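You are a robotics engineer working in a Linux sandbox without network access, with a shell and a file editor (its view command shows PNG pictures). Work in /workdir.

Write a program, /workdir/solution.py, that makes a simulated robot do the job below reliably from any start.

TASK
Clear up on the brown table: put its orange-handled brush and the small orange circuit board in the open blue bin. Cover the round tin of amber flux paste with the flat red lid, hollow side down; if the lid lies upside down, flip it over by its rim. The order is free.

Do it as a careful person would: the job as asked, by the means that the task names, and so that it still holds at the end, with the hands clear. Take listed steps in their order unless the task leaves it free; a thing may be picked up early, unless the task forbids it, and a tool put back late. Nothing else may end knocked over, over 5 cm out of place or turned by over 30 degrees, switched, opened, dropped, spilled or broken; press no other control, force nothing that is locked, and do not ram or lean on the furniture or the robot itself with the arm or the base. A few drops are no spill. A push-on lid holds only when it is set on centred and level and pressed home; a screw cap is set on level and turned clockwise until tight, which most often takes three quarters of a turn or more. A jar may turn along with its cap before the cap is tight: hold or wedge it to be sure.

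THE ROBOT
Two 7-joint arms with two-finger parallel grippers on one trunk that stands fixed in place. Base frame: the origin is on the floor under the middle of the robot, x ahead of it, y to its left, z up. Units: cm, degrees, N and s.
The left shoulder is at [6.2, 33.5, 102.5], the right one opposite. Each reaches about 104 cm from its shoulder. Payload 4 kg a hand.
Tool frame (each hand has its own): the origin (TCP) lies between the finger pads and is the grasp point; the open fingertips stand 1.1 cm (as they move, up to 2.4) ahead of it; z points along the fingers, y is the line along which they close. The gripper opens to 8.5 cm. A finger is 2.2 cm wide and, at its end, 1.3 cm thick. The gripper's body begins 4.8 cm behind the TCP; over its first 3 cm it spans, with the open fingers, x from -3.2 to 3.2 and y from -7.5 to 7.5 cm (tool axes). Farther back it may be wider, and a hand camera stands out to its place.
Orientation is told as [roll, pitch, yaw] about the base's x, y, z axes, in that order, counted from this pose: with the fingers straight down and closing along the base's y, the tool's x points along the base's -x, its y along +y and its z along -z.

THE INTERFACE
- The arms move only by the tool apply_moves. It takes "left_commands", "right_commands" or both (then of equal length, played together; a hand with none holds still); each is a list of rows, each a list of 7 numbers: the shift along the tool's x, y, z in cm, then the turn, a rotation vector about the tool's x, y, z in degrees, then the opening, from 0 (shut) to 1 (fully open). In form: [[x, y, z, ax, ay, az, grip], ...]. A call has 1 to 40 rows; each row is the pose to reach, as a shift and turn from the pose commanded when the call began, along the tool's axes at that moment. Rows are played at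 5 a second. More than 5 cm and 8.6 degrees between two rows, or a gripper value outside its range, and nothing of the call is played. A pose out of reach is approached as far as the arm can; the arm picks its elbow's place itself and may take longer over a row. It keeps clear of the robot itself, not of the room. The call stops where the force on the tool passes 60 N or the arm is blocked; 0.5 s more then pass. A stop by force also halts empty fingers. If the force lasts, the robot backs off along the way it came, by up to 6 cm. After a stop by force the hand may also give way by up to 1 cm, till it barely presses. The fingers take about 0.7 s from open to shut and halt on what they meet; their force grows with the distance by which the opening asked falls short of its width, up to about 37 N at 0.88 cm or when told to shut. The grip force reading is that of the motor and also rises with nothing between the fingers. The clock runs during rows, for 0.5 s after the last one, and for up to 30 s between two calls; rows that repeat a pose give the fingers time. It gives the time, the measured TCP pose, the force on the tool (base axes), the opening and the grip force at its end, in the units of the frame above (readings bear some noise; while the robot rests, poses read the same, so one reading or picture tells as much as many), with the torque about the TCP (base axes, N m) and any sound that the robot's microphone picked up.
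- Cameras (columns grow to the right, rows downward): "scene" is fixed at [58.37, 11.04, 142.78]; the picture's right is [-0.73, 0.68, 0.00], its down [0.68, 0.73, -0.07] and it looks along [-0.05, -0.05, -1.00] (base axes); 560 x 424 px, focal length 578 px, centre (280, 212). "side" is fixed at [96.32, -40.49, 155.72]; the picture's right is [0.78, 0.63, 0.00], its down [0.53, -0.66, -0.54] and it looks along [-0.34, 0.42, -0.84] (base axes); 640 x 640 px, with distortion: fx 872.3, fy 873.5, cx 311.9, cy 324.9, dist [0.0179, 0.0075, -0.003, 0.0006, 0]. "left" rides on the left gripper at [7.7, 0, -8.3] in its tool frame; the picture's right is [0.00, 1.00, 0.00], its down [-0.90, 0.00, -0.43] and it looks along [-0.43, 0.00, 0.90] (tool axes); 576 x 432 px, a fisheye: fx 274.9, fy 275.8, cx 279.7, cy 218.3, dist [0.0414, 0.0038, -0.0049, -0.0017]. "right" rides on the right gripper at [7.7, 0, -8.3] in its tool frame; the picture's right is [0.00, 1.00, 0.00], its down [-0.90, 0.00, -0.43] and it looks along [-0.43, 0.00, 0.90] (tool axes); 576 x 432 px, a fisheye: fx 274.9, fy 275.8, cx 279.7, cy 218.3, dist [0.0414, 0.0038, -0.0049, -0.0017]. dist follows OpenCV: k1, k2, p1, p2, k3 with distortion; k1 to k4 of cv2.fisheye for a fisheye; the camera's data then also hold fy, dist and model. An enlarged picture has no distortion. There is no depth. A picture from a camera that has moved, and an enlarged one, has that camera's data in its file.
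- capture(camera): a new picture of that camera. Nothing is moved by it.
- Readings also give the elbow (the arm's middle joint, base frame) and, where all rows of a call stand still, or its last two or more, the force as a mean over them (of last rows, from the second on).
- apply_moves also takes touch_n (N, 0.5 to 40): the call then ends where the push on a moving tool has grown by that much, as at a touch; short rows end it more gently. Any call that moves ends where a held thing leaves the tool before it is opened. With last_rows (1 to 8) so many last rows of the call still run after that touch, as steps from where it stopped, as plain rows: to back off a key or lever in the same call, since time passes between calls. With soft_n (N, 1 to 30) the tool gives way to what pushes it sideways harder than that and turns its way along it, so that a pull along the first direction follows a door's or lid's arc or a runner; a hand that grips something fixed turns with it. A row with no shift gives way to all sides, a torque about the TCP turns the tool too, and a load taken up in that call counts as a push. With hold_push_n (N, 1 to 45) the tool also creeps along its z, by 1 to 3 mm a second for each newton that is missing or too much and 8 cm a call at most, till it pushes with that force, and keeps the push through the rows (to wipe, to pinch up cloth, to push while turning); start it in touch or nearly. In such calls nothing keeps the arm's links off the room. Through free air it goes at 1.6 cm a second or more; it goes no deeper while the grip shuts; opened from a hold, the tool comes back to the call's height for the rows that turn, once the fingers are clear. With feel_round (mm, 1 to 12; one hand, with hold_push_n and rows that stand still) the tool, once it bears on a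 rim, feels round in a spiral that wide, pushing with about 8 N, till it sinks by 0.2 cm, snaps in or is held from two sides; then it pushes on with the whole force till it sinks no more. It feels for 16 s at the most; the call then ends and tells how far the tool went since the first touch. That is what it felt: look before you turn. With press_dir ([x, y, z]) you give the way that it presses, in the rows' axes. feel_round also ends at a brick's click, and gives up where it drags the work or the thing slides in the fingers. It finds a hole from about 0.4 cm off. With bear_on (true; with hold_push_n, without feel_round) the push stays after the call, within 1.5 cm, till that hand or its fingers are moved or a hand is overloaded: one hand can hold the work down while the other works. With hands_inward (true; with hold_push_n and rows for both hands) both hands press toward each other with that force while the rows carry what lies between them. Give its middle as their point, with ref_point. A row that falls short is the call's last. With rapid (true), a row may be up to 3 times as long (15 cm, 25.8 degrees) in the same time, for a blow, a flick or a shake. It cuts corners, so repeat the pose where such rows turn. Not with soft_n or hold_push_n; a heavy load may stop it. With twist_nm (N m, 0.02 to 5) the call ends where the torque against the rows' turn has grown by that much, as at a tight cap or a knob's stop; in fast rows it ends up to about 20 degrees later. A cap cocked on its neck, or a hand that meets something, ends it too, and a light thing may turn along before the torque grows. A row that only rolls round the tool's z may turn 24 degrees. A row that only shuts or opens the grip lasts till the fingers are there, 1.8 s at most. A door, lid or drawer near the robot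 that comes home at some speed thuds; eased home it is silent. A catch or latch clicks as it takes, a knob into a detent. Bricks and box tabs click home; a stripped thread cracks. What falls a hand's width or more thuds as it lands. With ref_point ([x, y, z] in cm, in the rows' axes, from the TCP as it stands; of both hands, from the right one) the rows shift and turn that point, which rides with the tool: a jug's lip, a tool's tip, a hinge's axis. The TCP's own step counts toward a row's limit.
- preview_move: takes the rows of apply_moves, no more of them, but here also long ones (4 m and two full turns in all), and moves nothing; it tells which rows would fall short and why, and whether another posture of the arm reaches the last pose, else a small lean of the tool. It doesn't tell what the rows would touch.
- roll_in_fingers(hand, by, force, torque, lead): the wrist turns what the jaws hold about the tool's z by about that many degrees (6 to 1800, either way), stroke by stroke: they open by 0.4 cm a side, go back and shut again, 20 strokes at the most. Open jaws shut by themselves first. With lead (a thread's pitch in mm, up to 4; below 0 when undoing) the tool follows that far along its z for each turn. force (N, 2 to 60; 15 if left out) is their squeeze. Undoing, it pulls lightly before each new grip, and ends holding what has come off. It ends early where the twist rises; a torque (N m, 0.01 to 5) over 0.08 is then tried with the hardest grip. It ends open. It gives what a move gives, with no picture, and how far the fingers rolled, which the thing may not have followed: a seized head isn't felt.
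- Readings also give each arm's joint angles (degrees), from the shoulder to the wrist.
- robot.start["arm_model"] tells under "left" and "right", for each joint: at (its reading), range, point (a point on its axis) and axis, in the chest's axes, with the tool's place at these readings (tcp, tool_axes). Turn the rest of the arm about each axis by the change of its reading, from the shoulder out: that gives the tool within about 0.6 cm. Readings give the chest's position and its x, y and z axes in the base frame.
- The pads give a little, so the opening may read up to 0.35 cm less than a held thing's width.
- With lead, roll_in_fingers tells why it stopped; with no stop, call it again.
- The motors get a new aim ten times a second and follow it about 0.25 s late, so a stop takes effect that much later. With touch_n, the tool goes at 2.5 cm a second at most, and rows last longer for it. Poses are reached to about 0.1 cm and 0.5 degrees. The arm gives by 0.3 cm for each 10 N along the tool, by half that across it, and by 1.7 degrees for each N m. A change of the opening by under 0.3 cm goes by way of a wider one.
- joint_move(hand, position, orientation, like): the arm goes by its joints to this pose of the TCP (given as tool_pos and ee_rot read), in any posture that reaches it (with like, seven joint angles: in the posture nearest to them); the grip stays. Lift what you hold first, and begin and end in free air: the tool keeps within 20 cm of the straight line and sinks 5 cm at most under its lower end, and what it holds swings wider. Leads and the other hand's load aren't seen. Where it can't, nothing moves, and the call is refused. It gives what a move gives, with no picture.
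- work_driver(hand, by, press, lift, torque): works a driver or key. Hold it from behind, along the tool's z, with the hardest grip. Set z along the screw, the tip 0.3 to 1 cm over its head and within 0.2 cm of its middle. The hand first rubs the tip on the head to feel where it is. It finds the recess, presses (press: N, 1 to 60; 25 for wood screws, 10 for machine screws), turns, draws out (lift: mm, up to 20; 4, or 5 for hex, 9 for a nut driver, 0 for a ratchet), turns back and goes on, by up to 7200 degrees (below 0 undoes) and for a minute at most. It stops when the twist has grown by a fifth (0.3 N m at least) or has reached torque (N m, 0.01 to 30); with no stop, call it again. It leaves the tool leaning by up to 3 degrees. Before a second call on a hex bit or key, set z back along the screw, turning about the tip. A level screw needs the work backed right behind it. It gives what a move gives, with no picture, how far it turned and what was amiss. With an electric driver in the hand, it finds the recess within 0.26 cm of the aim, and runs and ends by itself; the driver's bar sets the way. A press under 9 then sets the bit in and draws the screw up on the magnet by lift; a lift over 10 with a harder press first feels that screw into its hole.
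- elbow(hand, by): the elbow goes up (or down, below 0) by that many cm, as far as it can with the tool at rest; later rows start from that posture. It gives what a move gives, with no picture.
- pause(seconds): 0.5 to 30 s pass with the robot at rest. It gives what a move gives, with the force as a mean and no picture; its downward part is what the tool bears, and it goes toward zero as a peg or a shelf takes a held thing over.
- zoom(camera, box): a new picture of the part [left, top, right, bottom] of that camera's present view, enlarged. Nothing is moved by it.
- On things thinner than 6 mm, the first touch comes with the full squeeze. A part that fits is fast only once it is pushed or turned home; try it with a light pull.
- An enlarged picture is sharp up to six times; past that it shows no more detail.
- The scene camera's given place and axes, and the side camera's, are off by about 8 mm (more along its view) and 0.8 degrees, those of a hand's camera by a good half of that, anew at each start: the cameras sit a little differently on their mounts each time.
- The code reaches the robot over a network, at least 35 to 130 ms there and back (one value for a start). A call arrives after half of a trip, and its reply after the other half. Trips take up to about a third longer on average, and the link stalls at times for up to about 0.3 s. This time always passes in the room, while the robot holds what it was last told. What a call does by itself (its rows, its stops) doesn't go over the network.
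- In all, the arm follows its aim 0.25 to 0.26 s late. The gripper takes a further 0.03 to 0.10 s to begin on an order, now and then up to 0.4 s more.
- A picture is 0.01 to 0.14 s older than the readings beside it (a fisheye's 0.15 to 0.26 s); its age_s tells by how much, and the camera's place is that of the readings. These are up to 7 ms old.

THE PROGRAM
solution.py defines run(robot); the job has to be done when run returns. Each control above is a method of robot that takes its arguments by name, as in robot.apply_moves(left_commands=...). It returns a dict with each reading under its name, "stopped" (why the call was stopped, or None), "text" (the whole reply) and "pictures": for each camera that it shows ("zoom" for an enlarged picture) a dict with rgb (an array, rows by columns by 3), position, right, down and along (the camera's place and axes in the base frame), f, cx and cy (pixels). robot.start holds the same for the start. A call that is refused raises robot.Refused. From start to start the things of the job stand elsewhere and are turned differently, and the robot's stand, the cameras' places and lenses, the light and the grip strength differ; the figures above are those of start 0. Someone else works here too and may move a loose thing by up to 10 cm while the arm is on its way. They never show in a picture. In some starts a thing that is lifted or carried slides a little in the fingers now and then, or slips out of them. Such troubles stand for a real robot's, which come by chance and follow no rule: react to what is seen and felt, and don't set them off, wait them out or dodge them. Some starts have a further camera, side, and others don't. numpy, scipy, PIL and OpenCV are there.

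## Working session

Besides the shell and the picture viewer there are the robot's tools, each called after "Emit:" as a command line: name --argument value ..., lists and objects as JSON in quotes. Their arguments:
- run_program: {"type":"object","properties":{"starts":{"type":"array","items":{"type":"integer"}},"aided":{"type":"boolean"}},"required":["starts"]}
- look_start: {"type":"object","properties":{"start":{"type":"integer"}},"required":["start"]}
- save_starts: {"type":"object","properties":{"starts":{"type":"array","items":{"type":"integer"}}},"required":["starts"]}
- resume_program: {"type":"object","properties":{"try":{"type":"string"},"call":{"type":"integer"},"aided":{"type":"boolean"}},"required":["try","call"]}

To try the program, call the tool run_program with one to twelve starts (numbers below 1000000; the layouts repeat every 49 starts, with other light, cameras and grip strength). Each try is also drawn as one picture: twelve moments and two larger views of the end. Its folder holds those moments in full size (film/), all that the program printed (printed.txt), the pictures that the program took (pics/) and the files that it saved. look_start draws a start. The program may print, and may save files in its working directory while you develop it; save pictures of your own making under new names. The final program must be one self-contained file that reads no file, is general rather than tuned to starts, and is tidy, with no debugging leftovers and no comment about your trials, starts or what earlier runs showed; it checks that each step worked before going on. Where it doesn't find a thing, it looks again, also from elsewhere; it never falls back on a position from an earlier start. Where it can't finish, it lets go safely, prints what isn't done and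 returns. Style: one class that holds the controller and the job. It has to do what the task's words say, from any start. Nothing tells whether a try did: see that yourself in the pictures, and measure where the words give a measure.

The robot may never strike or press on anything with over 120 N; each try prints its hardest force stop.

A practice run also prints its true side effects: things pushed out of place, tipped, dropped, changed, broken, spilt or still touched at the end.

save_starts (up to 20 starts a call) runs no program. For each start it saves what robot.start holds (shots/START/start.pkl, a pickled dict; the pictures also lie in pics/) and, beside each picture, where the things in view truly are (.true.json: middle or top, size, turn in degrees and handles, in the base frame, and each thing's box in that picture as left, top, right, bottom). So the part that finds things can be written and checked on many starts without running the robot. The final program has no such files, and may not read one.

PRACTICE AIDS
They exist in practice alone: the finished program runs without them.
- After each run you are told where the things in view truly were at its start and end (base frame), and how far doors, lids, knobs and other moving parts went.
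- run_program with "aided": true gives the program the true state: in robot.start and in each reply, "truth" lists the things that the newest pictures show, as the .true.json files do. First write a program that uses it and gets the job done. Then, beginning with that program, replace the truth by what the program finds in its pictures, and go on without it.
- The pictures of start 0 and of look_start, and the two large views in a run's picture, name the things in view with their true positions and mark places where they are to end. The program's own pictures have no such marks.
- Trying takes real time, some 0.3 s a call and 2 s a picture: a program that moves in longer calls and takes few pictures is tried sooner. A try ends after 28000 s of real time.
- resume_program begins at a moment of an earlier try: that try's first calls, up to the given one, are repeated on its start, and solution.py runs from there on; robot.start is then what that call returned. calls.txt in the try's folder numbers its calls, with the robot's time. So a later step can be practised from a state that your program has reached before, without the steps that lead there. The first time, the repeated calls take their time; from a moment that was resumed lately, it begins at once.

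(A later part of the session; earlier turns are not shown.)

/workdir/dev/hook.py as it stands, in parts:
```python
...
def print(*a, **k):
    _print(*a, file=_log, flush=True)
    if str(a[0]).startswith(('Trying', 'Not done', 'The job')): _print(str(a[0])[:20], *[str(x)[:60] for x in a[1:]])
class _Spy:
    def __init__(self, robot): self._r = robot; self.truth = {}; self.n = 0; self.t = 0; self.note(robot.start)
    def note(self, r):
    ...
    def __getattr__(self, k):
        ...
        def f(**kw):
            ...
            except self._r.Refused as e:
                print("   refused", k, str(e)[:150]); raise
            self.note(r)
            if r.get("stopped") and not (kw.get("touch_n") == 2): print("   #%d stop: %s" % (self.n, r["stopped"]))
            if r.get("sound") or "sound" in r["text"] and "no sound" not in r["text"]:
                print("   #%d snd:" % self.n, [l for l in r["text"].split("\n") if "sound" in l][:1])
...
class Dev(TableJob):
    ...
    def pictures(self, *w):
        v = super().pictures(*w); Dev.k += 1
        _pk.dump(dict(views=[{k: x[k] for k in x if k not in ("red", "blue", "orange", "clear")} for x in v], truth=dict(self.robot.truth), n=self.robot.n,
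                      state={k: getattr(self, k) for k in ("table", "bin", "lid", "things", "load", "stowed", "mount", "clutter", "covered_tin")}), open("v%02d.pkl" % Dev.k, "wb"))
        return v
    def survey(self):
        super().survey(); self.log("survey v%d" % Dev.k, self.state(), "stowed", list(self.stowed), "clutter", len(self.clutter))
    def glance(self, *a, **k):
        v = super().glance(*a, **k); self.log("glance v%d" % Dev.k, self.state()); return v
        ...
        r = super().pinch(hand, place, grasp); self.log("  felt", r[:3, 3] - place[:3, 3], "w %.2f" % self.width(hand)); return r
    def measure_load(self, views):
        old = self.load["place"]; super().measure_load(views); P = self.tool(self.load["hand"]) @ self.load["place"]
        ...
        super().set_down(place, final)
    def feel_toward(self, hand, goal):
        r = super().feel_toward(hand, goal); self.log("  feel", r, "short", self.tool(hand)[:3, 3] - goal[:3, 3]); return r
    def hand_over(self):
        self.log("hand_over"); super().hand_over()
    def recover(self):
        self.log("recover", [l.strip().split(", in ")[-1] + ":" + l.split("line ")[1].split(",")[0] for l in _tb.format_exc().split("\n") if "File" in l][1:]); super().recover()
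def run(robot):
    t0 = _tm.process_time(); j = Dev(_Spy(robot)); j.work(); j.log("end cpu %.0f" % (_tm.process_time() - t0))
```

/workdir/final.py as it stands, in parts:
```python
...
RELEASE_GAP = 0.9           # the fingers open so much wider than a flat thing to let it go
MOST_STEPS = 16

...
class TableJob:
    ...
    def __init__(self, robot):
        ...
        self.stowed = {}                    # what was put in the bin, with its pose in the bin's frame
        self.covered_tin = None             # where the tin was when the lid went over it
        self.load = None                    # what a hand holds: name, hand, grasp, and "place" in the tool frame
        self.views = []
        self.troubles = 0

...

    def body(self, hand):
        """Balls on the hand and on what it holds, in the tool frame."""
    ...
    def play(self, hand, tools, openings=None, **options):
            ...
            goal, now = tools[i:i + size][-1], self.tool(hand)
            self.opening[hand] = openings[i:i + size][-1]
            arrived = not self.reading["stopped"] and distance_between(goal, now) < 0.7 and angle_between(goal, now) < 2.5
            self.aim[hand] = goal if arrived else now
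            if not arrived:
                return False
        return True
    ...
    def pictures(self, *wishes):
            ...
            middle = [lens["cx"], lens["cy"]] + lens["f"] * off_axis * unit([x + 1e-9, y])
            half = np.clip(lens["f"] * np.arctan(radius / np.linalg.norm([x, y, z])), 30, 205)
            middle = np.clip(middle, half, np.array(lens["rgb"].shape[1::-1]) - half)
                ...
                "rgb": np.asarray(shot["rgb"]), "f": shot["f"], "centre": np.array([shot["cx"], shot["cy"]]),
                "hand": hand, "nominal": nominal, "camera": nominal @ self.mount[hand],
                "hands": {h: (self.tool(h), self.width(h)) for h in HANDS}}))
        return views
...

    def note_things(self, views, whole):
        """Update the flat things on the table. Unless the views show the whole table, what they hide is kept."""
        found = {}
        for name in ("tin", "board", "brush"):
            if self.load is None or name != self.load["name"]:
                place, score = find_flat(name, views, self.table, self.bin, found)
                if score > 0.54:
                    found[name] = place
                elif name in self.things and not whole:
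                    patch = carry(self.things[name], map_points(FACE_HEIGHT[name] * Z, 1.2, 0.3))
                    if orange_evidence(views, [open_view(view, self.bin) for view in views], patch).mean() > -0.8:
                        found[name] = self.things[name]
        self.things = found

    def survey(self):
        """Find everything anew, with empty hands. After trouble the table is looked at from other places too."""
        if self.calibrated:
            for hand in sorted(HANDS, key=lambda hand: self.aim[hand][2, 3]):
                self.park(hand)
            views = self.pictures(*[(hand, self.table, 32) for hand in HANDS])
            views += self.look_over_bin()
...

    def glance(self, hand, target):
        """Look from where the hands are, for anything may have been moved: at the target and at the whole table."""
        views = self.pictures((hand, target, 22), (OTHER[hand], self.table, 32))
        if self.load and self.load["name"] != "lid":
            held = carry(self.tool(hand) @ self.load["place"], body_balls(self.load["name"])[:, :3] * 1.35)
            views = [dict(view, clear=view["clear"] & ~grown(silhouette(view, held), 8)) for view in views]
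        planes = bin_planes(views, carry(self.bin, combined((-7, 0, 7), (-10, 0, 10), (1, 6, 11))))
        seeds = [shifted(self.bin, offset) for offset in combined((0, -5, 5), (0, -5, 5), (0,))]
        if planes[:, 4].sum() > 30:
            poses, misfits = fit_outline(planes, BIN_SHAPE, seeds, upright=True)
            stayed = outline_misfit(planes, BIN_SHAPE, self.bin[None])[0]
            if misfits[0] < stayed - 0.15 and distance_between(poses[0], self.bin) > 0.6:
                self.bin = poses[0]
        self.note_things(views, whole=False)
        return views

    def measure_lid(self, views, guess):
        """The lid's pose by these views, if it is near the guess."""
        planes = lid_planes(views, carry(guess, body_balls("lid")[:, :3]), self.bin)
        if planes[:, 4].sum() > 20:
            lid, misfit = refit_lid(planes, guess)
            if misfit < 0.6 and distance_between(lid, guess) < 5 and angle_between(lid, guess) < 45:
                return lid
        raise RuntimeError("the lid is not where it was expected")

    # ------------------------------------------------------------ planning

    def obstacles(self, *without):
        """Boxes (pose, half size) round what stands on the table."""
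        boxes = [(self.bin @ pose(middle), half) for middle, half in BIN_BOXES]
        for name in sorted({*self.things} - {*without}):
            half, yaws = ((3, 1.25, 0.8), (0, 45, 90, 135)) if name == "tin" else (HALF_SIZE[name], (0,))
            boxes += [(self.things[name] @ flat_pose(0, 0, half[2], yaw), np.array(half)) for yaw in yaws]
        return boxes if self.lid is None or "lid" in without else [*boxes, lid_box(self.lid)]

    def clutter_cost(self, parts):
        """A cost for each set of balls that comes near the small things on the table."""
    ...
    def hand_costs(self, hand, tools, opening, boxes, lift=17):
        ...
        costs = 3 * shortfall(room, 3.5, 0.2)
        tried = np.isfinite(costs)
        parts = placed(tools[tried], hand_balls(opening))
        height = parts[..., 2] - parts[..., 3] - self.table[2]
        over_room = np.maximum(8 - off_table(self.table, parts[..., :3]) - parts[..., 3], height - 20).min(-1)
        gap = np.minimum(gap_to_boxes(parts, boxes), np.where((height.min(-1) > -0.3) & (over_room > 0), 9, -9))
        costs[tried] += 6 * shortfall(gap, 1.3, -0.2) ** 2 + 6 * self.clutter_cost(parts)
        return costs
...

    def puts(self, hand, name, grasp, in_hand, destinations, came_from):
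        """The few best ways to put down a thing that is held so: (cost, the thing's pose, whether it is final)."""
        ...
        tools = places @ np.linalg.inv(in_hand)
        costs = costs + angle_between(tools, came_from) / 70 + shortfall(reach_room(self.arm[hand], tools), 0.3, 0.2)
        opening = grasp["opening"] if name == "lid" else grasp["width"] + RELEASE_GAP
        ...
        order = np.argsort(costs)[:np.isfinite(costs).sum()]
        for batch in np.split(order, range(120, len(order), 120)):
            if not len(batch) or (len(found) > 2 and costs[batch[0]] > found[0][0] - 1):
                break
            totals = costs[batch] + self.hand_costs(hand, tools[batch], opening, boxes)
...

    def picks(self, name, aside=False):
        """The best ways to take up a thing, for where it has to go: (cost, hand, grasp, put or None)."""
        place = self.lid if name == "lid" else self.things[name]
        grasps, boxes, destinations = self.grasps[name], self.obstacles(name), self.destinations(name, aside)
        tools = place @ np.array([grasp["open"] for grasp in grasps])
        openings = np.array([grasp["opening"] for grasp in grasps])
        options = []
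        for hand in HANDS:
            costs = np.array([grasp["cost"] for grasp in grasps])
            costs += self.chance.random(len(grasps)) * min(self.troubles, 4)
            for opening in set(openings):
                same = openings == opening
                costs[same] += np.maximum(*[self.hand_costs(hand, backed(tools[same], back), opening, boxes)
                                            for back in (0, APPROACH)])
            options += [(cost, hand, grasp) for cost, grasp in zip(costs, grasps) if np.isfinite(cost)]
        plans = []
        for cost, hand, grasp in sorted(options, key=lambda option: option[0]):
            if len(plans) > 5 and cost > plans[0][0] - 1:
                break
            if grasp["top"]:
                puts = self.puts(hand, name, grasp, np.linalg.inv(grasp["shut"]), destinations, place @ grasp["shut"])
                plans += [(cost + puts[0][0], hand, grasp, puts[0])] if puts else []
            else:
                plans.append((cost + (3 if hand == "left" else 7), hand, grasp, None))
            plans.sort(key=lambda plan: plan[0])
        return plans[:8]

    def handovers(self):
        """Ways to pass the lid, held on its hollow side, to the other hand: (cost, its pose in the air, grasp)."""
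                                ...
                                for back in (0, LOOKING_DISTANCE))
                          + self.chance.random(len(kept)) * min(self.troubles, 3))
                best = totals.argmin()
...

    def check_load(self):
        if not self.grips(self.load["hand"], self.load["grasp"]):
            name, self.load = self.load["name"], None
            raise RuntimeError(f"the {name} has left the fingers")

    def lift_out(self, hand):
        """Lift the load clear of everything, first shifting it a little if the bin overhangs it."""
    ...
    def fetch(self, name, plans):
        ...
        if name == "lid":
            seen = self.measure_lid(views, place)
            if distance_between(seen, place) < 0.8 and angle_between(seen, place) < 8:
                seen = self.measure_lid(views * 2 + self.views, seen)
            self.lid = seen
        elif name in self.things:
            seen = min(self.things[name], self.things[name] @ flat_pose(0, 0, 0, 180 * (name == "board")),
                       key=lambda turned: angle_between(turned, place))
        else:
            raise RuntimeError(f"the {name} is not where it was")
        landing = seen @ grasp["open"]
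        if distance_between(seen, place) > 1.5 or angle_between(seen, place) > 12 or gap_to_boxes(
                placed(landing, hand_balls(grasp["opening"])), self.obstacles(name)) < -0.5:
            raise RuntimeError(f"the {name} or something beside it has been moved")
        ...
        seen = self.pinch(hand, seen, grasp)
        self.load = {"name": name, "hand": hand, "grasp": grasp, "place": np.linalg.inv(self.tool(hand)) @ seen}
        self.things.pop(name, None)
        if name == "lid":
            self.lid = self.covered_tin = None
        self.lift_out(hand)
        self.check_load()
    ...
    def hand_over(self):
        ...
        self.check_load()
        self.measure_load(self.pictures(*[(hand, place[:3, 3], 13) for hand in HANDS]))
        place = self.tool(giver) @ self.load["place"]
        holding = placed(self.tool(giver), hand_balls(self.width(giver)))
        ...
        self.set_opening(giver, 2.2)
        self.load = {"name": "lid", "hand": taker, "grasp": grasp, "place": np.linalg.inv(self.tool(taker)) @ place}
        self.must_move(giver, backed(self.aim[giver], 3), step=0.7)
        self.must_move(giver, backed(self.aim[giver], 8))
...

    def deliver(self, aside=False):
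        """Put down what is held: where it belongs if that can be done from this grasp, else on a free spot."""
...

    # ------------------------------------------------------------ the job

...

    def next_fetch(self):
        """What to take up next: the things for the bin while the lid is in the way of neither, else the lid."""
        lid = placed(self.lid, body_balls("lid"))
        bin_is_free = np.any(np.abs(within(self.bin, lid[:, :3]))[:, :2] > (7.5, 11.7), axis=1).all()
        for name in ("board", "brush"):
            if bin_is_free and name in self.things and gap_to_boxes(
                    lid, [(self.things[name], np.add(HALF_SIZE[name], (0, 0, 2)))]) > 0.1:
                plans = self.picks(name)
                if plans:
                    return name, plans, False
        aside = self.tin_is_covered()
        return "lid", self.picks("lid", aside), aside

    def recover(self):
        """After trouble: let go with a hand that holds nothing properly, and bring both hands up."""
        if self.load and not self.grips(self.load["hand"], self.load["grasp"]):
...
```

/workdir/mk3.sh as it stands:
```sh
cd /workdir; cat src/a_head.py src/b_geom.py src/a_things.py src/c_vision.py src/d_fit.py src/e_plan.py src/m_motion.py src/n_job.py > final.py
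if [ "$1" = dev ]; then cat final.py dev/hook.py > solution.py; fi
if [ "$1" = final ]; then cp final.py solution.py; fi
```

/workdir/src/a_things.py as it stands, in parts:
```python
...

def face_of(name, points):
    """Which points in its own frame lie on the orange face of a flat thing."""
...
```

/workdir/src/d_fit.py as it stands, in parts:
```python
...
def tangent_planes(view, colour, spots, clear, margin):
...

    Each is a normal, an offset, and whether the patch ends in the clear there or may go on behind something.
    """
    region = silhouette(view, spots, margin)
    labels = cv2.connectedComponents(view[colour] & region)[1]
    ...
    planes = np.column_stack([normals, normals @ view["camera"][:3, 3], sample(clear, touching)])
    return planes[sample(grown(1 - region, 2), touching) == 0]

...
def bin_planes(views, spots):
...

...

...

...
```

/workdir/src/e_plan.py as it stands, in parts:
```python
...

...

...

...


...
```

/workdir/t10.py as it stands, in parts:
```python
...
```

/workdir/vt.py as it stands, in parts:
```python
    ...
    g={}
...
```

```bash
cd /workdir && cat > t9.py <<'E'
exec(open('vw.py').read().split("if __name__")[0])
d=load(sys.argv[1],sys.argv[2]); st=d['state']; ims=[]; L=st['load']
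g=d['views'][0]['hands'][L['hand']][0]@L['place'] if L else st['lid']
P,m=refit_lid(d['views'],g,st['bin'],(4,1.5,.7)); print(d['truth']['lid'],g,m)
for v in d['views']:
    im=np.ascontiguousarray((255*(v['rgb'][...,::-1]/255)**.7).astype(np.uint8))
    c=project(v,g[None,:3,3])[0]; r=v['f']*15/distance_between(g,v['camera']); S=640/(2*r)
    M=np.array([[S,0,320-S*c[0]],[0,S,320-S*c[1]]]); im=cv2.warpAffine(im,M,(640,640))
    for mask,col in ((v['red'],(0,255,0)),(v['clear'],(200,200,200))):
        cs,_=cv2.findContours(cv2.warpAffine(mask*255,M,(640,640))//128,cv2.RETR_LIST,cv2.CHAIN_APPROX_NONE); cv2.drawContours(im,cs,-1,col,1)
    for Q,col in ((g,(0,255,255)),(P,(255,255,0))):
        h=cv2.convexHull(((project(v,carry(Q,LID_SHAPE))-c)*S+320).astype(np.int32)); cv2.polylines(im,[h],True,col,1)
    ims.append(im)
sheet(ims,len(ims),H=600)
E
python3 t9.py 016_start3 5
```

```text
{'name': 'lid', 'centre': [63.3, 19.6, 61.3], 'size': [17.0, 9.8, 1.7], 'yaw': -96.0, 'tilt': 54, 'foot_top_z': [53.8, 68.7]} [[ 0.06 -0.99  0.11 63.48]
 [ 0.57  0.12  0.81 19.58]
 [-0.82  0.01  0.57 61.18]
 [ 0.    0.    0.    1.  ]] 0.5872778161885241
```

View /workdir/v1.png

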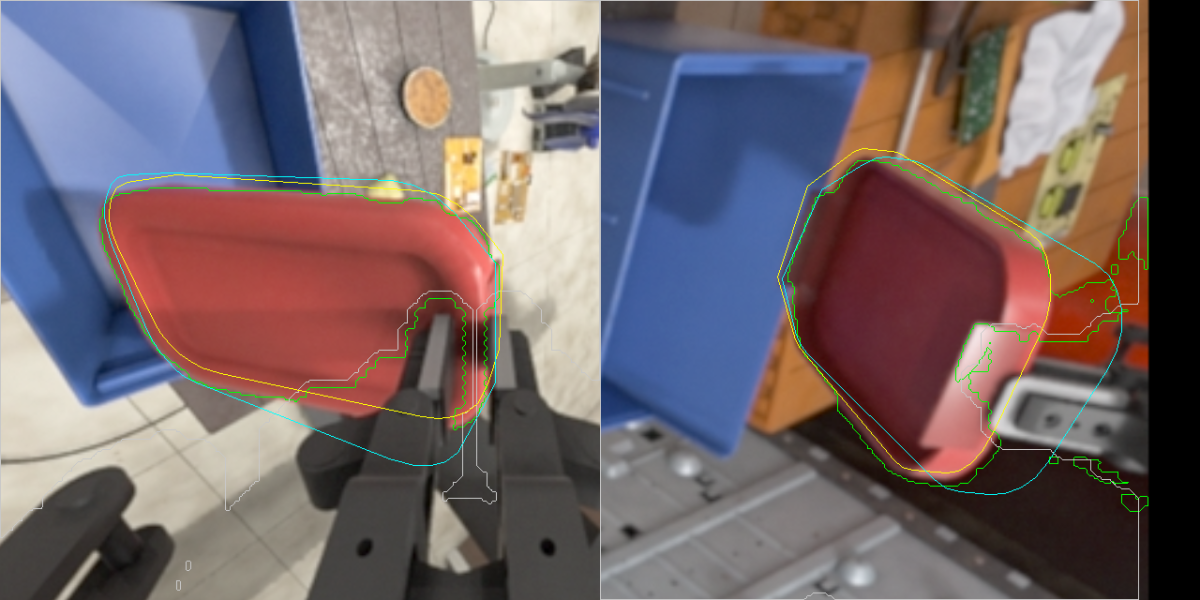

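```bash
cd /workdir && cat > ed.py <<'E'
def sub(f,a,b,n=1):
    f='src/'+f+'.py'; s=open(f).read(); assert a in s,(f,a); open(f,'w').write(s.replace(a,b,n))
def block(f,a,b,new):
    f='src/'+f+'.py'; s=open(f).read(); i=s.index(a); j=s.index(b,i+1) if b else len(s); open(f,'w').write(s[:i]+new+s[j:])
E
python3 - <<'E'
from ed import *
f='d_fit'
sub(f,'''    return planes[sample(grown(1 - region, 2), touching) == 0]''','''    planes[sample(grown(1 - region, 2), touching) > 0, :4] = 0, 0, 0, -1
    return planes''')
sub(f,'''ends in the clear there or may go on behind something.
''','''ends in the clear there or may go on behind something.
    Where the patch runs on past the margin, the plane is one that no shape can touch.
''')
sub(f,'''def find_lid(''','''def track_lid(views, guess, bin_place):
    """The lid's pose if it is near the guess, else None."""
    fits = [refit_lid(views, guess, bin_place, (4, 1.8, 0.7)[first:]) for first in range(3)]
    lid, misfit = min(fits, key=lambda fit: fit[1])
    return lid if misfit < 0.5 and distance_between(lid, guess) < 6 and angle_between(lid, guess) < 45 else None


def find_lid(''')
E
sed -i "s/t0=time.time(); P,m=refit_lid(d\['views'\],g,st\['bin'\],(4,1.5,.7));/t0=time.time(); F=[refit_lid(d['views'],g,st['bin'],(4,1.8,.7)[i:]) for i in range(3)]; P,m=min(F,key=lambda f:f[1]);/; s/'m %.2f n %d %.1fs'%(m,n,time.time()-t0)/np.array([f[1] for f in F]),n/" t10.py; python3 t10.py 016 | awk '!($1=="start3" && $2>6)'; cat t5.py | head -30
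```

```text
start14 5 held guess [ 1.   -1.24  1.81] fit [ 0.09  0.05 -0.14] tilt 179 165/165 [0.12 0.12 0.22] 55.0
start14 6 held guess [ 0.   -0.29 -0.19] fit [-0.01 -0.14 -0.18] tilt 102 104/103 [0.16 0.16 0.23] 56.0
start14 7 held guess [0.31 1.42 0.04] fit [ 0.05 -0.11 -0.  ] tilt 101 91/91 [0.21 0.21 0.43] 72.0
start14 8 held guess [-0.01 -0.04  0.07] fit [ 0.15 -0.2  -0.05] tilt 0 2/1 [0.27 0.27 0.27] 65.0
start2 19 held guess [0.13 0.06 0.15] fit [ 0.11  0.08 -0.21] tilt 178 178/179 [0.09 0.09 0.09] 52.0
start2 20 held guess [ 0.06 -0.17 -0.01] fit [-0.02 -0.02 -0.06] tilt 90 90/90 [0.05 0.05 0.05] 64.0
start2 21 held guess [-0.07  0.08 -0.12] fit [ 0.04 -0.13 -0.06] tilt 90 89/89 [0.15 0.15 0.15] 70.0
start2 22 held guess [ 0.03 -0.02  0.02] fit [-0.02 -0.01  0.09] tilt 0 1/2 [0.24 0.24 0.24] 77.0
start3 4 rest guess [-0.    0.16 -0.12] fit [-0.15  0.13  0.06] tilt 55 54/55 [0.25 0.25 0.24] 69.0
start3 5 held guess [ 0.18 -0.02 -0.12] fit [0.52 0.33 0.33] tilt 55 56/54 [0.63 0.52 0.61] 69.0
start3 6 held guess [ 0.18 -0.03 -0.11] fit [0.52 0.28 0.35] tilt 55 56/54 [0.58 0.5  0.59] 64.0
start6 4 rest guess [ 0.04  0.   -0.09] fit [ 0.11 -0.23 -0.18] tilt 5 4/4 [0.11 0.11 0.11] 62.0
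start6 7 rest guess [ 0.01 -0.02 -0.06] fit [ 0.15 -0.23 -0.18] tilt 4 4/4 [0.1 0.1 0.1] 65.0
start6 8 held guess [ 0.1  -0.24  0.06] fit [ 0.14 -0.18 -0.3 ] tilt 4 4/4 [0.14 0.14 0.14] 57.0
start6 9 held guess [-0.06 -0.07 -0.02] fit [ 0.01 -0.13 -0.16] tilt 0 2/1 [0.22 0.22 0.22] 64.0
from vt import *
G=load('a_head','b_geom','a_things','c_vision','d_fit'); globals().update(G)
np.set_printoptions(precision=2,suppress=True,linewidth=200)
D=pickle.load(open('dev/D.pkl','rb'))
def yaw(P): return np.degrees(np.arctan2(P[1,0],P[0,0]))
def wr(a,m): return round((a+m/2)%m-m/2,1)
ims=[]
for s,d in D.items():
    t0=time.time(); V=[with_masks(v) for v in d['views']]
    if s>10: V=V[2:]
    T=d['truth']; table=find_table(V,d['feat']); print(s,table,end=' ')
    B=find_bin(V,table); t=T['parts bin']; print('B',B[:2,3]-t['centre'][:2],wr(yaw(B)-t['yaw'],360),end=' ')
    L=find_lid(V,table,B); t=T['lid']; print('L',L[:3,3]-t['centre'],wr(np.degrees(np.arccos(L[2,2]))-t['tilt'],999),wr(yaw(L)-t['yaw'],180),round(ring_vote(V,L),2),end='\n    ')
    taken={}
    for n,k,o,mod in (('board','audio board',90,180),('brush','flat brush',0,360),('tin','tin of flux paste',0,1)):
        P,sc=find_flat(n,V,table,B,taken); t=T.get(k)
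        print(n,t and (P[:2,3]-t['centre'][:2]),t and wr(yaw(P)-t['yaw']-o,mod),round(float(sc),2),end=' ')
        if sc>0.5: taken[n]=P
    print(round(time.time()-t0,1))
    pts=map_points(table+.3*Z,22,.125); im=np.median([seen_from(v,pts,v['rgb'])[0] for v in V],0)[...,::-1].astype(np.uint8).copy()
    for p in (find_clutter(V,table,B,taken)-pts[0,0])/.125: cv2.circle(im,(int(p[1]),int(p[0])),1,(0,255,0),-1)
    ims.append(im)
cv2.imwrite('v1.png',np.vstack([np.hstack(ims[i:i+4]) for i in (0,4)]))
```

```bash
cd /workdir && python3 - <<'E'
from ed import *
f='m_motion'
sub(f,'''            self.opening[hand] = openings[i:i + size][-1]
''','''            self.opening[hand] = openings[i:i + size][-1]
            if self.holds(hand) and "left the tool" in (self.reading["stopped"] or ""):
                self.aim[hand] = now
                self.lose_load()
''')
sub(f,'''    def body(self, hand):''','''    def lose_load(self):
        name, self.load = self.load["name"], None
        self.fallen.add(name)
        raise RuntimeError(f"the {name} has left the fingers")

    def body(self, hand):''')
sub(f,'''        self.covered_tin = None  ''','''        self.fallen = set()                 # what has slipped out of a hand and was not seen since
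        self.covered_tin = None  ''')
sub(f,'np.linalg.norm([x, y, z])), 30, 205)','np.linalg.norm([x, y, z])), 30, 165)')
sub(f,'''                "hand": hand, "nominal": nominal, "camera": nominal @ self.mount[hand],
                "hands": {h: (self.tool(h), self.width(h)) for h in HANDS}}))''','''                "hand": hand, "nominal": nominal, "camera": nominal @ self.mount[hand], "robot": arms}))''')
sub(f,'''        views = []
        for hand, target, radius in wishes:''','''        arms = np.vstack([arm_balls(self.tool(hand), self.width(hand), self.reading[hand + "_elbow"]) for hand in HANDS])
        views = []
        for hand, target, radius in wishes:''')
block(f,'    def note_things(','    def survey(','''    def note_things(self, views, whole):
        """Update the flat things on the table. Unless the views show the whole table, what they hide is kept."""
        found = {}
        for name in ("tin", "board", "brush"):
            if self.load and name == self.load["name"]:
                continue
            place, score = find_flat(name, views, self.table, self.bin, found)
            earlier = None if whole else self.things.get(name)
            if score > GOOD_MATCH:
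                if earlier is not None and distance_between(place, earlier) < 0.9:
                    place = find_flat(name, views + self.views, self.table, self.bin, found, near=place)[0]
                found[name] = place
            elif earlier is not None:
                patch = carry(earlier, map_points(FACE_HEIGHT[name] * Z, 1.2, 0.3))
                if orange_evidence(views, [open_view(view, self.bin) for view in views], patch).mean() > -0.8:
                    found[name] = earlier
        self.things = found
        self.fallen -= {*found}

''')
block(f,'    def glance(','','''    def glance(self, hand, target):
        """Look from where the hands are, for anything may have been moved: at the target and at the whole table."""
        views = self.pictures((hand, target, 16), (OTHER[hand], self.table, 32))
        if self.load and self.load["name"] != "lid":
            held = carry(self.tool(hand) @ self.load["place"], body_balls(self.load["name"])[:, :3])
            views = [dict(view, clear=view["clear"] & ~silhouette(view, held, 2.5)) for view in views]
        planes = bin_planes(views, carry(self.bin, combined((-7, 0, 7), (-10, 0, 10), (1, 6, 11))))
        seeds = [shifted(self.bin, offset) for offset in combined((0, -5, 5), (0, -5, 5), (0,))]
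        if planes[:, 4].sum() > 30:
            poses, misfits = fit_outline(planes, BIN_SHAPE, seeds, upright=True)
            stayed = outline_misfit(planes, BIN_SHAPE, self.bin[None])[0]
            if misfits[0] < stayed - 0.15 and distance_between(poses[0], self.bin) > 0.6:
                self.bin = poses[0]
        self.note_things(views, whole=False)
        return views

    def measure_load(self):
        """See how the lid sits in the fingers now. False if the pictures don't tell."""
        tool = self.tool(self.load["hand"])
        guess = tool @ self.load["place"]
        lid = track_lid(self.pictures(*[(hand, guess[:3, 3], 13) for hand in HANDS]), guess, self.bin)
        if lid is not None:
            self.load["place"] = np.linalg.inv(tool) @ lid
        return lid is not None

    def search_tin(self, hand):
        """With the lid lifted, look for the tin with the free hand: it may have lain under the lid."""
        for eye in ((-14, 14, 40), (4, 18, 42), (-24, 6, 36)):
            if "tin" in self.things:
                break
            views = self.look_from(hand, self.table, self.table + np.multiply(eye, [1, SIDE[hand], 1]))
            if views:
                self.note_things(views, whole=False)
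        self.park(hand)

''')
sub('a_head','MOST_STEPS','GOOD_MATCH = 0.54            # a flat thing is taken as found from this match with its shape on\nMOST_STEPS')
f='n_job'
block(f,'    def obstacles(','    def clutter_cost(','''    def obstacles(self, *without):
        """Boxes (pose, half size) round what stands on the table or lies in the bin."""
        boxes = [(self.bin @ pose(middle), half) for middle, half in BIN_BOXES]
        flat = {**{name: self.bin @ place for name, place in self.stowed.items()}, **self.things}
        boxes += [(place @ flat_pose(x, 0, half[2], yaw), np.array(half))
                  for name, place in flat.items() if name not in without for x, yaw, half in FLAT_BOXES[name]]
        return boxes if self.lid is None or "lid" in without else [*boxes, lid_box(self.lid)]

''')
sub(f,'6 * shortfall(gap, 1.3, -0.2) ** 2','7 * shortfall(gap, 1.3, 0) ** 2')
sub(f,'''        costs = costs + angle_between(tools, came_from) / 70 + shortfall(reach_room(self.arm[hand], tools), 0.3, 0.2)''',
'''        costs = (costs + angle_between(tools, came_from) / 70 + shortfall(reach_room(self.arm[hand], tools), 0.3, 0.2)
                 + self.doubt(len(costs)))''')
sub(f,'''    def clutter_cost(''','''    def doubt(self, count):
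        """Random costs that grow with the troubles so far, so that a plan that failed isn't simply made again."""
        return self.chance.random(count) * min(self.troubles, 4)

    def clutter_cost(''')
sub(f,'self.chance.random(len(kept)) * min(self.troubles, 3)','self.doubt(len(kept))')
block(f,'    def picks(','    def handovers(','''    def picks(self, name, aside=False):
        """The best ways for each hand to take up a thing, for where it has to go: (cost, hand, grasp, put or None)."""
        place = self.lid if name == "lid" else self.things[name]
        grasps, boxes, destinations = self.grasps[name], self.obstacles(name), self.destinations(name, aside)
        tools = place @ np.array([grasp["open"] for grasp in grasps])
        openings = np.array([grasp["opening"] for grasp in grasps])
        best = []
        for hand in HANDS:
            costs = [grasp["cost"] for grasp in grasps] + self.doubt(len(grasps)) + max(0, -SIDE[hand] * place[1, 3]) / 8
            for opening in set(openings):
                same = openings == opening
                costs[same] += np.maximum(*[self.hand_costs(hand, backed(tools[same], back), opening, boxes)
                                            for back in (0, APPROACH)])
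            plans = []
            for i in np.argsort(costs)[:np.isfinite(costs).sum()]:
                grasp = grasps[i]
                if len(plans) > 3 and costs[i] > min(plan[0] for plan in plans + best) - 1:
                    break
                if grasp["top"]:
                    puts = self.puts(hand, name, grasp, np.linalg.inv(grasp["shut"]), destinations, place @ grasp["shut"])
                    plans += [(costs[i] + puts[0][0], hand, grasp, puts[0])] if puts else []
                else:
                    plans.append((costs[i] + (3 if hand == "left" else 7), hand, grasp, None))
            best += sorted(plans, key=lambda plan: plan[0])[:4]
        return sorted(best, key=lambda plan: plan[0])

''')
block(f,'    def check_load(','    def lift_out(','''    def check_load(self):
        if not self.grips(self.load["hand"], self.load["grasp"]):
            self.lose_load()

''')
sub(f,'''            seen = self.measure_lid(views, place)
            if distance_between(seen, place) < 0.8 and angle_between(seen, place) < 8:
                seen = self.measure_lid(views * 2 + self.views, seen)
            self.lid = seen
        elif name in self.things:
            seen = min(self.things[name], self.things[name] @ flat_pose(0, 0, 0, 180 * (name == "board")),
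                       key=lambda turned: angle_between(turned, place))
        else:
            raise RuntimeError(f"the {name} is not where it was")
''','''            seen = track_lid(views, place, self.bin)
            if seen is not None and distance_between(seen, place) < 0.8 and angle_between(seen, place) < 8:
                seen = refit_lid(views * 2 + self.views, seen, self.bin, (0.8,))[0]
        else:
            seen = self.things.get(name)
        if seen is None:
            raise RuntimeError(f"the {name} is not where it was")
        if name == "board" and angle_between(seen, place) > 90:
            seen = seen @ flat_pose(0, 0, 0, 180)
''')
sub(f,'self.obstacles(name)) < -0.5:','self.obstacles(name)) < -0.3:')
sub(f,'''        self.load = {"name": name, "hand": hand, "grasp": grasp, "place": np.linalg.inv(self.tool(hand)) @ seen}
        self.things.pop(name, None)
        if name == "lid":
            self.lid = self.covered_tin = None
''','''        self.take_load(name, hand, grasp, seen, origin=seen)
        if name == "lid":
            self.lid = self.covered_tin = None
        else:
            del self.things[name]
            self.table = np.array([*self.table[:2], seen[2, 3] - 0.1])
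''')
sub(f,'''    def check_load(''','''    def take_load(self, name, hand, grasp, place, origin=None):
        self.load = {"name": name, "hand": hand, "grasp": grasp, "place": np.linalg.inv(self.tool(hand)) @ place,
                     "origin": origin, "troubles": self.troubles}

    def check_load(''')
block(f,'    def measure_load(','    def hand_over(','')
sub(f,'''        self.measure_load(self.pictures(*[(hand, place[:3, 3], 13) for hand in HANDS]))
''','''        self.measure_load()
''')
sub(f,'''        self.load = {"name": "lid", "hand": taker, "grasp": grasp, "place": np.linalg.inv(self.tool(taker)) @ place}
''','''        self.take_load("lid", taker, grasp, place)
''')
block(f,'    def deliver(','    # ------------------------------------------------------------ the job','''    def deliver(self, aside):
        """Put down what is held: where it belongs if that can be done from this grasp, else on a free spot."""
        name, hand, grasp = self.load["name"], self.load["hand"], self.load["grasp"]
        self.park(OTHER[hand])
        if name == "lid":
            self.measure_load()
            if self.load["origin"] is not None:
                self.glance(hand, self.load["origin"][:3, 3])
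            if not aside:
                self.search_tin(OTHER[hand])
            if not grasp["top"]:
                return self.hand_over()
        for attempt in range(4):
            planned = [self.bin, *self.things.values()]
            puts = self.puts(hand, name, grasp, self.load["place"], self.destinations(name, aside), self.aim[hand])
            for _, place, final in puts:
                tool = place @ np.linalg.inv(self.load["place"])
                if self.travel(hand, self.raised(hand, tool), [tool]):
                    break
            else:
                raise RuntimeError(f"there is no place to put the {name}")
            self.check_load()
            sure = name != "lid" or self.measure_load() or attempt > 0
            self.glance(hand, place[:3, 3])
            now = [self.bin, *self.things.values()]
            steady = len(now) == len(planned) and all(distance_between(a, b) < 0.6 for a, b in zip(now, planned))
            if sure and steady and angle_between(place @ np.linalg.inv(self.load["place"]), tool) < 6:
                self.lower(place, 1.0 if name == "lid" else 3.0)
                if name == "lid":
                    self.lid, self.covered_tin = place, (self.things["tin"] if final else None)
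                elif final:
                    self.stowed[name] = np.linalg.inv(self.bin) @ place
                return self.let_go()
        raise RuntimeError("things keep changing their places")

    def lower(self, place, leeway):
        """Bring the load down to its place, till it touches. It may come to rest higher by the leeway."""
        hand = self.load["hand"]
        tool = place @ np.linalg.inv(self.load["place"])
        self.must_move(hand, self.raised(hand, tool))
        if self.move(hand, shifted(tool, 2.2 * Z), step=0.5, touch_n=4):
            self.feel_toward(hand, shifted(tool, -0.3 * Z))
        self.check_load()
        if self.tool(hand)[2, 3] > tool[2, 3] + leeway:
            raise RuntimeError(f"the {self.load['name']} met something on its way down")

    def let_go(self):
        """Open the fingers so that they don't drag the load along, and rise."""
        name, hand, grasp = self.load["name"], self.load["hand"], self.load["grasp"]
        start, self.load = self.aim[hand], None
        if name == "lid":
            end, opening = start @ np.linalg.inv(grasp["shut"]) @ grasp["open"], grasp["opening"]
        else:
            end, opening = start, self.width(hand) + RELEASE_GAP
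        way = between(start, shifted(end, 0.1 * Z), max(distance_between(start, end), 0.1) / 3.5, 90)
        self.play(hand, [start, *way], np.linspace(self.width(hand), opening, len(way) + 1))
        self.must_move(hand, shifted(self.aim[hand], 2.5 * Z), step=0.5)
        self.must_move(hand, self.raised(hand, self.aim[hand]))

    def give_up_load(self):
        """Lay down a load that cannot be delivered: on a free spot, else where it came from."""
        name, hand, in_hand = self.load["name"], self.load["hand"], self.load["place"]
        self.park(OTHER[hand])
        places, costs = self.table_places(name)
        if not self.load["grasp"]["top"]:
            places = places @ pose((LID_HALF[2] + TAB_END) * Z, turn(X, 180))
        puts = self.puts(hand, name, self.load["grasp"], in_hand, (places, costs, costs < 0), self.aim[hand])
        for place in [put[1] for put in puts] + [self.load["origin"]] * (self.load["origin"] is not None):
            tool = place @ np.linalg.inv(in_hand)
            if self.travel(hand, self.raised(hand, tool), [tool]):
                self.lower(place, 4.0)
                return self.let_go()
        raise RuntimeError(f"there is no place to lay the {name} down")

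''')
block(f,'    def next_fetch(','    def recover(','''    def next_fetch(self):
        """What to take up next: the things for the bin while the lid is in the way of neither, else the lid."""
        lid = placed(self.lid, body_balls("lid"))
        choices = []
        if np.any(np.abs(within(self.bin, lid[:, :3]))[:, :2] > (7.5, 11.7), axis=1).all():
            for name, preference in (("board", 3.5), ("brush", 0)):
                if name in self.things and gap_to_boxes(lid, [(self.things[name], np.add(HALF_SIZE[name], 2 * Z))]) > 0.1:
                    plans = self.picks(name)
                    choices += [(plans[0][0] - preference, name, plans)] if plans else []
        if choices:
            return *min(choices, key=lambda choice: choice[0])[1:], False
        aside = self.tin_is_covered()
        return "lid", self.picks("lid", aside), aside

''')
block(f,'    def recover(','def run(','''    def recover(self):
        """After trouble: let go with a hand that holds nothing properly, and bring both hands up."""
        if self.load and not self.grips(self.load["hand"], self.load["grasp"]):
            self.fallen.add(self.load["name"])
            self.load = None
        for hand in HANDS:
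            self.aim[hand] = self.tool(hand)
            if not self.holds(hand) and self.opening[hand] == 0:
                self.set_opening(hand, min(self.width(hand) + 1.5, FULL_OPENING))
            up = self.raised(hand, self.aim[hand])
            if distance_between(up, self.aim[hand]) > 1:
                self.move(hand, backed(self.aim[hand], 1.5), backed(up, 1.5), step=1.2)

    def work(self):
        aside, troubled = False, False
        for steps_left in range(MOST_STEPS, -3, -1):
            try:
                if troubled:
                    troubled = False
                    self.recover()
                if self.load and (steps_left <= 0 or self.troubles > self.load["troubles"] + 2):
                    self.give_up_load()
                elif self.load:
                    self.deliver(aside)
                else:
                    self.survey()
                    if not self.undone() or steps_left <= 0:
                        for hand in HANDS:
                            self.park(hand)
                        break
                    name, plans, aside = self.next_fetch()
                    self.fetch(name, plans)
            except (RuntimeError, self.robot.Refused) as trouble:
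                print("Trying again:", trouble)
                self.troubles, troubled = self.troubles + 1, True
        print("Not done: " + "; ".join(self.undone()) if self.undone() else "The job is done.")


''')
sub('e_plan','''        "board": [flat_grasp(x, 6.3, 8.0, lean, flip, 0.5 * abs(x)) for x in (0, -1.5, 1.5, -3, 3) for lean in leans
                  for flip in flips],''','''        "board": [flat_grasp(x, 6.3, opening, lean, flip, 0.5 * abs(x) + 2 * (8 - opening))
                  for x in (0, -1.5, 1.5, -3, 3) for opening in (8, 7.2) for lean in leans for flip in flips],''')
s=open('dev/hook.py').read()
a=s.index('    def measure_load('); b=s.index('    def feel_toward(')
s=s[:a]+'''    def measure_load(self):
        old = self.load["place"]; r = super().measure_load(); P = self.tool(self.load["hand"]) @ self.load["place"]
        self.log("load v%d %s moved %.2f cm %.1f deg" % (Dev.k, r, distance_between(old, self.load["place"]), angle_between(old, self.load["place"])), _d(P), self.err("lid", P), "w %.2f" % self.width(self.load["hand"])); return r
    def lower(self, place, leeway):
        self.log("lower", self.load["name"], _d(place), "tool", _d(place @ np.linalg.inv(self.load["place"])))
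        super().lower(place, leeway)
    def travel(self, hand, goal, then=()):
        self.robot.why = []; r = super().travel(hand, goal, then)
        if not r: self.log("  no travel", hand, _d(goal), [round(float(reach_room(self.arm[hand], x)), 1) for x in (goal, *then)], sorted(set(self.robot.why)))
        return r
'''+s[b:]
s=s.replace('print("   refused", k, str(e)[:150]); raise','self.why.append(k + " " + str(e)[:60]); raise').replace('self.n = 0;','self.n = 0; self.why = [];')
s=s.replace('''            self.note(r)
''','''            self.note(r)
            if k == "preview_move" and "fall short" in r["text"]: self.why.append(r["text"][:260])
''')
s=s.replace('''    def recover(self):
        self.log("recover", [l.strip().split(", in ")[-1] + ":" + l.split("line ")[1].split(",")[0] for l in _tb.format_exc().split("\\n") if "File" in l][1:]); super().recover()
''','')
s=s.replace("    _print(*a, file=_log, flush=True)\n","    _print(*a, [l.strip().split(', in ')[-1] for l in _tb.format_exc().split('\\n') if 'File' in l][1:] if str(a[0]).startswith('Trying') else '', file=_log, flush=True)\n")
s=s.replace('''v = super().pictures(*w); Dev.k += 1''','''v = super().pictures(*w); Dev.k += 1
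        for x in v: x["hands"] = {h: (self.tool(h), self.width(h)) for h in HANDS}''')
s=s.replace('''print("   #%d stop: %s" % (self.n, r["stopped"]))''','''print("   #%d stop: %s" % (self.n, r["stopped"][:90]))''')
open('dev/hook.py','w').write(s)
E
sed -i "s/j.load=dict(name='lid',hand=h,grasp=g,place=np.linalg.inv(g\['shut'\]))/j.load=dict(name='lid',hand=h,grasp=g,place=np.linalg.inv(g['shut']),origin=None)/" t7.py
python3 t7.py 0 2 7 14 15 28 35; python3 t5.py | paste - - | cut -c1-250
```

```text
0 lid 6.4 l H2.1 | ho19.6 g2.3 put7.1 | brush 3.0 l T1.2 put1.8 | board 21.8 l T4.4 put10.8 11s
2 brush 4.3 l T0.6 put2.8 | board 9.2 l T2.1 put6.7 | lid 3.0 l H0.0 | ho16.8 g1.6 put3.4 54s
7 brush 10.2 l T1.4 put7.9 | board 28.4 r T1.9 put26.4 SPARE | board 15.1 l T1.5 put11.3 | lid 3.0 l H0.0 | ho13.9 g2.0 put1.3 41s
14 lid 7.6 l H2.9 | ho16.4 g3.1 put3.2 | brush 3.5 l T1.2 put2.0 | board 15.2 l T1.9 put9.0 41s
15 brush 14.0 l T2.7 put11.0 | lid 3.0 l H0.0 | ho20.1 g2.0 put3.4 | board 19.1 l T2.8 put13.9 14s
28 lid NONE 0s
35 brush 7.9 l T1.2 put5.3 | lid 3.0 l H0.0 | ho16.4 g1.6 put2.3 | board 14.8 l T3.1 put10.1 27sTraceback (most recent call last):
  File "/workdir/t5.py", line 9, in <module>
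    t0=time.time(); V=[with_masks(v) for v in d['views']]
                       ~~~~~~~~~~^^^
  File "<string>", line 381, in with_masks
KeyError: 'robot'
```

```bash
cd /workdir && python3 - <<'E'
from ed import *
f='n_job'
sub(f,'''        tried = np.isfinite(costs)
        parts = placed(tools[tried], hand_balls(opening))
''','''        costs[gap_to_boxes(placed(tools, hand_balls(opening)[::-5]), boxes) < 0] = np.inf
        tried = np.isfinite(costs)
        parts = placed(tools[tried], hand_balls(opening))
''')
sub(f,'''        for batch in np.split(order, range(120, len(order), 120)):
            if not len(batch) or (len(found) > 2 and costs[batch[0]] > found[0][0] - 1):
                break''','''        for batch in np.split(order, range(300, len(order), 300)):
            if not len(batch) or costs[batch[0]] > limit or (len(found) > 2 and costs[batch[0]] > found[0][0] - 1):
                break''')
sub(f,'def puts(self, hand, name, grasp, in_hand, destinations, came_from):','def puts(self, hand, name, grasp, in_hand, destinations, came_from, limit=np.inf):')
sub(f,'''                grasp = grasps[i]
                if len(plans) > 3 and costs[i] > min(plan[0] for plan in plans + best) - 1:
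                    break
                if grasp["top"]:
                    puts = self.puts(hand, name, grasp, np.linalg.inv(grasp["shut"]), destinations, place @ grasp["shut"])
''','''                grasp = grasps[i]
                limit = min(plan[0] for plan in plans) - costs[i] - 1 if len(plans) > 2 else np.inf
                if limit < 0:
                    break
                if grasp["top"]:
                    puts = self.puts(hand, name, grasp, np.linalg.inv(grasp["shut"]), destinations,
                                     place @ grasp["shut"], limit)
''')
block('e_plan','def gap_to_boxes(','def gap_to_balls(','''def gap_to_boxes(parts, boxes):
    """For each set of balls, how far it stays from the nearest of the boxes (pose, half size)."""
    middles, gaps = parts[..., :3].reshape(-1, 3).T, 99.0
    for place, half in boxes:
        outside = np.abs(place[:3, :3].T @ (middles - place[:3, 3:])) - np.reshape(half, (3, 1))
        gaps = np.minimum(gaps, np.sqrt((np.maximum(outside, 0) ** 2).sum(0)) + np.minimum(outside.max(0), 0))
    return (gaps.reshape(parts.shape[:-1]) - parts[..., 3]).min(-1)


''')
sub('e_plan','parts[..., :3].reshape(-1, 3).T, 99.0','parts[..., :3].reshape(-1, 3).T.copy(), np.full(parts[..., 0].size, 99.0)')
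E
sed -i 's/V=\[with_masks(v) for v in d\[.views.\]\]/V=[with_masks(dict(v,robot=np.vstack([arm_balls(T,o,backed(T,31)[:3,3]) for T,o in v["hands"].values()]))) for v in d["views"]]/; s/(.board.,.audio board.,90,180),(.brush.,.flat brush.,0,360),(.tin.,.tin of flux paste.,0,1)/("tin","tin of flux paste",0,1),("board","audio board",90,180),("brush","flat brush",0,360)/' t5.py
python3 t7.py 2 7 14; python3 t5.py | paste - - | cut -c1-250
```

```text
2 brush 4.3 l T0.6 put2.8 | board 9.2 l T2.1 put6.7 | lid 3.0 l H0.0 | ho16.8 g1.6 put3.4 6s
7 brush 10.2 l T1.4 put7.9 | board 28.4 r T1.9 put26.4 SPARE | board 15.1 l T1.5 put11.3 | lid 3.0 l H0.0 | ho13.9 g2.0 put1.3 7s
14 lid 7.6 l H2.9 | ho16.4 g3.1 put3.2 | brush 3.5 l T1.2 put2.0 | board 15.2 l T1.9 put9.0 7s
63 [55.75  4.25 37.87] B [0.03 0.05] 0.6 	Traceback (most recent call last):
  File "/workdir/t5.py", line 13, in <module>
    L=find_lid(V,table,B); t=T['lid']; print('L',L[:3,3]-t['centre'],wr(np.degrees(np.arccos(L[2,2]))-t['tilt'],999),wr(yaw(L)-t['yaw'],180),round(ring_vote(V,L),2),end='\n    ')
  File "<string>", line 540, in find_lid
  File "<string>", line 517, in refit_lid
NameError: name 'body_balls' is not defined
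```

```bash
cd /workdir && python3 - <<'E'
from ed import *
s=open('src/e_plan.py').read()
a=s.index('def body_balls('); b=s.index('def lid_box(')
body=s[a:b]; open('src/e_plan.py','w').write(s[:a]+s[b:])
sub('a_things','def face_of(',body+'def face_of(')
E
python3 t5.py | paste - - | cut -c1-250; sh mk3.sh dev
```

```text
63 [55.75  4.25 37.87] B [0.03 0.05] 0.6 L [ 0.04  0.05 -0.09] -2.2 0.6 0.74	    tin [0.05 0.05] 0.0 0.89 board [-0.05  0.25] 0.0 0.71 brush [0.05 0.15] 1.0 0.83 4.0
64 [65.75  4.25 37.84] B [ 0.19 -0.08] 0.3 L [ 0.02 -0.08 -0.12] 1.3 -0.3 0.97	    tin [ 0.15 -0.15] 0.0 0.67 board [ -4.75 -12.05] 26.0 0.36 brush [ 0.05 -0.05] 1.0 0.83 2.5
73 [55.75  4.   37.92] B [-0.03  0.04] 0.0 L [-0.    0.09 -0.21] -0.2 0.3 0.82	    tin [0.05 0.  ] 0.0 0.83 board [-0.05  0.1 ] 0.0 0.73 brush [0.05 0.  ] 1.0 0.82 2.8
74 [60.75  8.75 37.99] B [0.18 0.05] -0.2 L [ 0.03  0.05 -0.07] 1.8 0.8 0.61	    tin [-11.05 -11.15] 0.0 0.42 board [-0.15 -0.05] -1.0 0.54 brush [0.05 0.05] 0.0 0.8 2.7
83 [55.75  4.   38.  ] B [-0.03  0.14] 0.1 L [-0.1  -0.02  0.01] 0.6 0.9 0.75	    tin [-0.25  0.3 ] 0.0 0.67 board [0.05 0.2 ] 0.0 0.7 brush [0.05 0.1 ] 1.0 0.79 2.5
87 [60.75  4.   37.97] B [-0.08  0.03] -0.5 L [-0.02  0.07 -0.16] 0.2 -0.7 0.43	    tin [0.05 0.  ] 0.0 0.87 board [-0.15  0.1 ] 0.0 0.73 brush [0.05 0.1 ] 0.0 0.82 2.6
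0 [56.    8.75 37.97] B [ 0.1  -0.13] 0.5 L [ 0.09 -0.05 -0.16] -1.2 -0.6 1.0	    tin [ 0.1  -0.15] 0.0 0.9 board [-0.1  -0.35] 1.0 0.56 brush [ 0.   -0.05] 1.0 0.82 2.5
3 [60.75  9.   37.95] B [ 0.15 -0.02] -0.4 L [ 0.    0.01 -0.14] 0.5 1.3 0.78	    tin [0.05 0.  ] 0.0 0.91 board [0.05 0.4 ] 0.0 0.68 brush [0.05 0.1 ] 1.0 0.77 3.1
4 [61.    4.25 37.92] B [ 2.99 -0.  ] -0.1 L [-0.05  0.11 -0.15] 1.1 0.7 0.89	    tin [0.2  0.25] 0.0 0.88 board [ -1.9  -14.75] -55.0 0.4 brush [0.1  0.05] 3.0 0.71 2.9
6 [56.    4.25 37.8 ] B [0.06 0.02] -0.7 L [ 0.06 -0.04 -0.06] -0.2 0.2 0.75	    tin [ 0.1  -0.05] 0.0 0.9 board [0.1  0.15] 0.0 0.7 brush [0.1  0.15] 1.0 0.77 3.3
7 [60.75 -0.5  37.91] B [ 0.21 -0.11] -0.9 L [-0.    0.1  -0.03] 0.1 -0.0 0.85	    tin [ -6.55 -10.2 ] 0.0 0.44 board [-0.35  0.  ] 1.0 0.65 brush [0.05 0.1 ] 1.0 0.77 3.0
```

```bash
cd /workdir && python3 - <<'E'
from ed import *
f='d_fit'
sub(f,'~grown(view["red"], 4), 13)','~grown(view["red"], 4), 22)')
sub(f,'''        evidence = np.where(off_table''','''        if name == "board":     # pale and dark parts stand on it
            evidence = ndimage.grey_closing(evidence, size=round(0.9 / cell))
        evidence = np.where(off_table''')
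sub(f,'2.3 * orange','2.5 * orange')
E
python3 t5.py | paste - - | cut -c1-250 | sed 's/ L .*tin/ tin/'; sh mk3.sh dev
```

```text
63 [55.75  4.25 37.87] B [0.03 0.05] 0.6 tin [0.05 0.05] 0.0 0.91 board [-0.05  0.25] 0.0 0.81 brush [0.05 0.15] 1.0 0.83 3.1
64 [65.75  4.25 37.84] B [ 0.19 -0.08] 0.3 tin [ 0.15 -0.15] 0.0 0.73 board [ -4.75 -12.05] 26.0 0.37 brush [ 0.05 -0.05] 1.0 0.83 2.2
73 [55.75  4.   37.92] B [-0.03  0.04] 0.0 tin [0.05 0.  ] 0.0 0.88 board [-0.05  0.1 ] 0.0 0.85 brush [0.05 0.  ] 1.0 0.81 3.0
74 [60.75  8.75 37.99] B [0.18 0.05] -0.2 tin [ 0.35 -0.05] 0.0 0.47 board [-0.15  0.05] 0.0 0.63 brush [0.15 0.05] -1.0 0.79 2.5
83 [55.75  4.   38.  ] B [-0.03  0.14] 0.1 tin [-0.15  0.2 ] 0.0 0.69 board [0.05 0.2 ] 0.0 0.77 brush [0.05 0.1 ] 1.0 0.78 2.3
87 [60.75  4.   37.97] B [-0.08  0.03] -0.5 tin [0.05 0.  ] 0.0 0.86 board [-0.15  0.1 ] 0.0 0.8 brush [0.05 0.  ] 1.0 0.82 2.1
0 [56.    8.75 37.97] B [ 0.1  -0.13] 0.5 tin [ 0.1  -0.15] 0.0 0.91 board [-0.1  -0.35] 1.0 0.7 brush [ 0.   -0.05] 1.0 0.81 2.8
3 [60.75  9.   37.95] B [ 0.15 -0.02] -0.4 tin [0.05 0.  ] 0.0 0.9 board [-0.05  0.2 ] 0.0 0.77 brush [0.05 0.1 ] 1.0 0.76 2.4
4 [61.    4.25 37.92] B [ 3.   -0.01] 0.3 tin [0.2  0.25] 0.0 0.87 board [ -1.9  -14.75] -55.0 0.41 brush [0.1  0.05] 3.0 0.7 2.3
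6 [56.    4.25 37.8 ] B [0.06 0.02] -0.7 tin [ 0.1  -0.05] 0.0 0.89 board [0.1  0.15] 0.0 0.79 brush [0.1  0.05] 1.0 0.76 2.7
7 [60.75 -0.5  37.91] B [ 0.24 -0.07] -1.1 tin [ -6.55 -10.2 ] 0.0 0.45 board [-0.35  0.  ] 1.0 0.72 brush [0.05 0.1 ] 1.0 0.75 2.5
```

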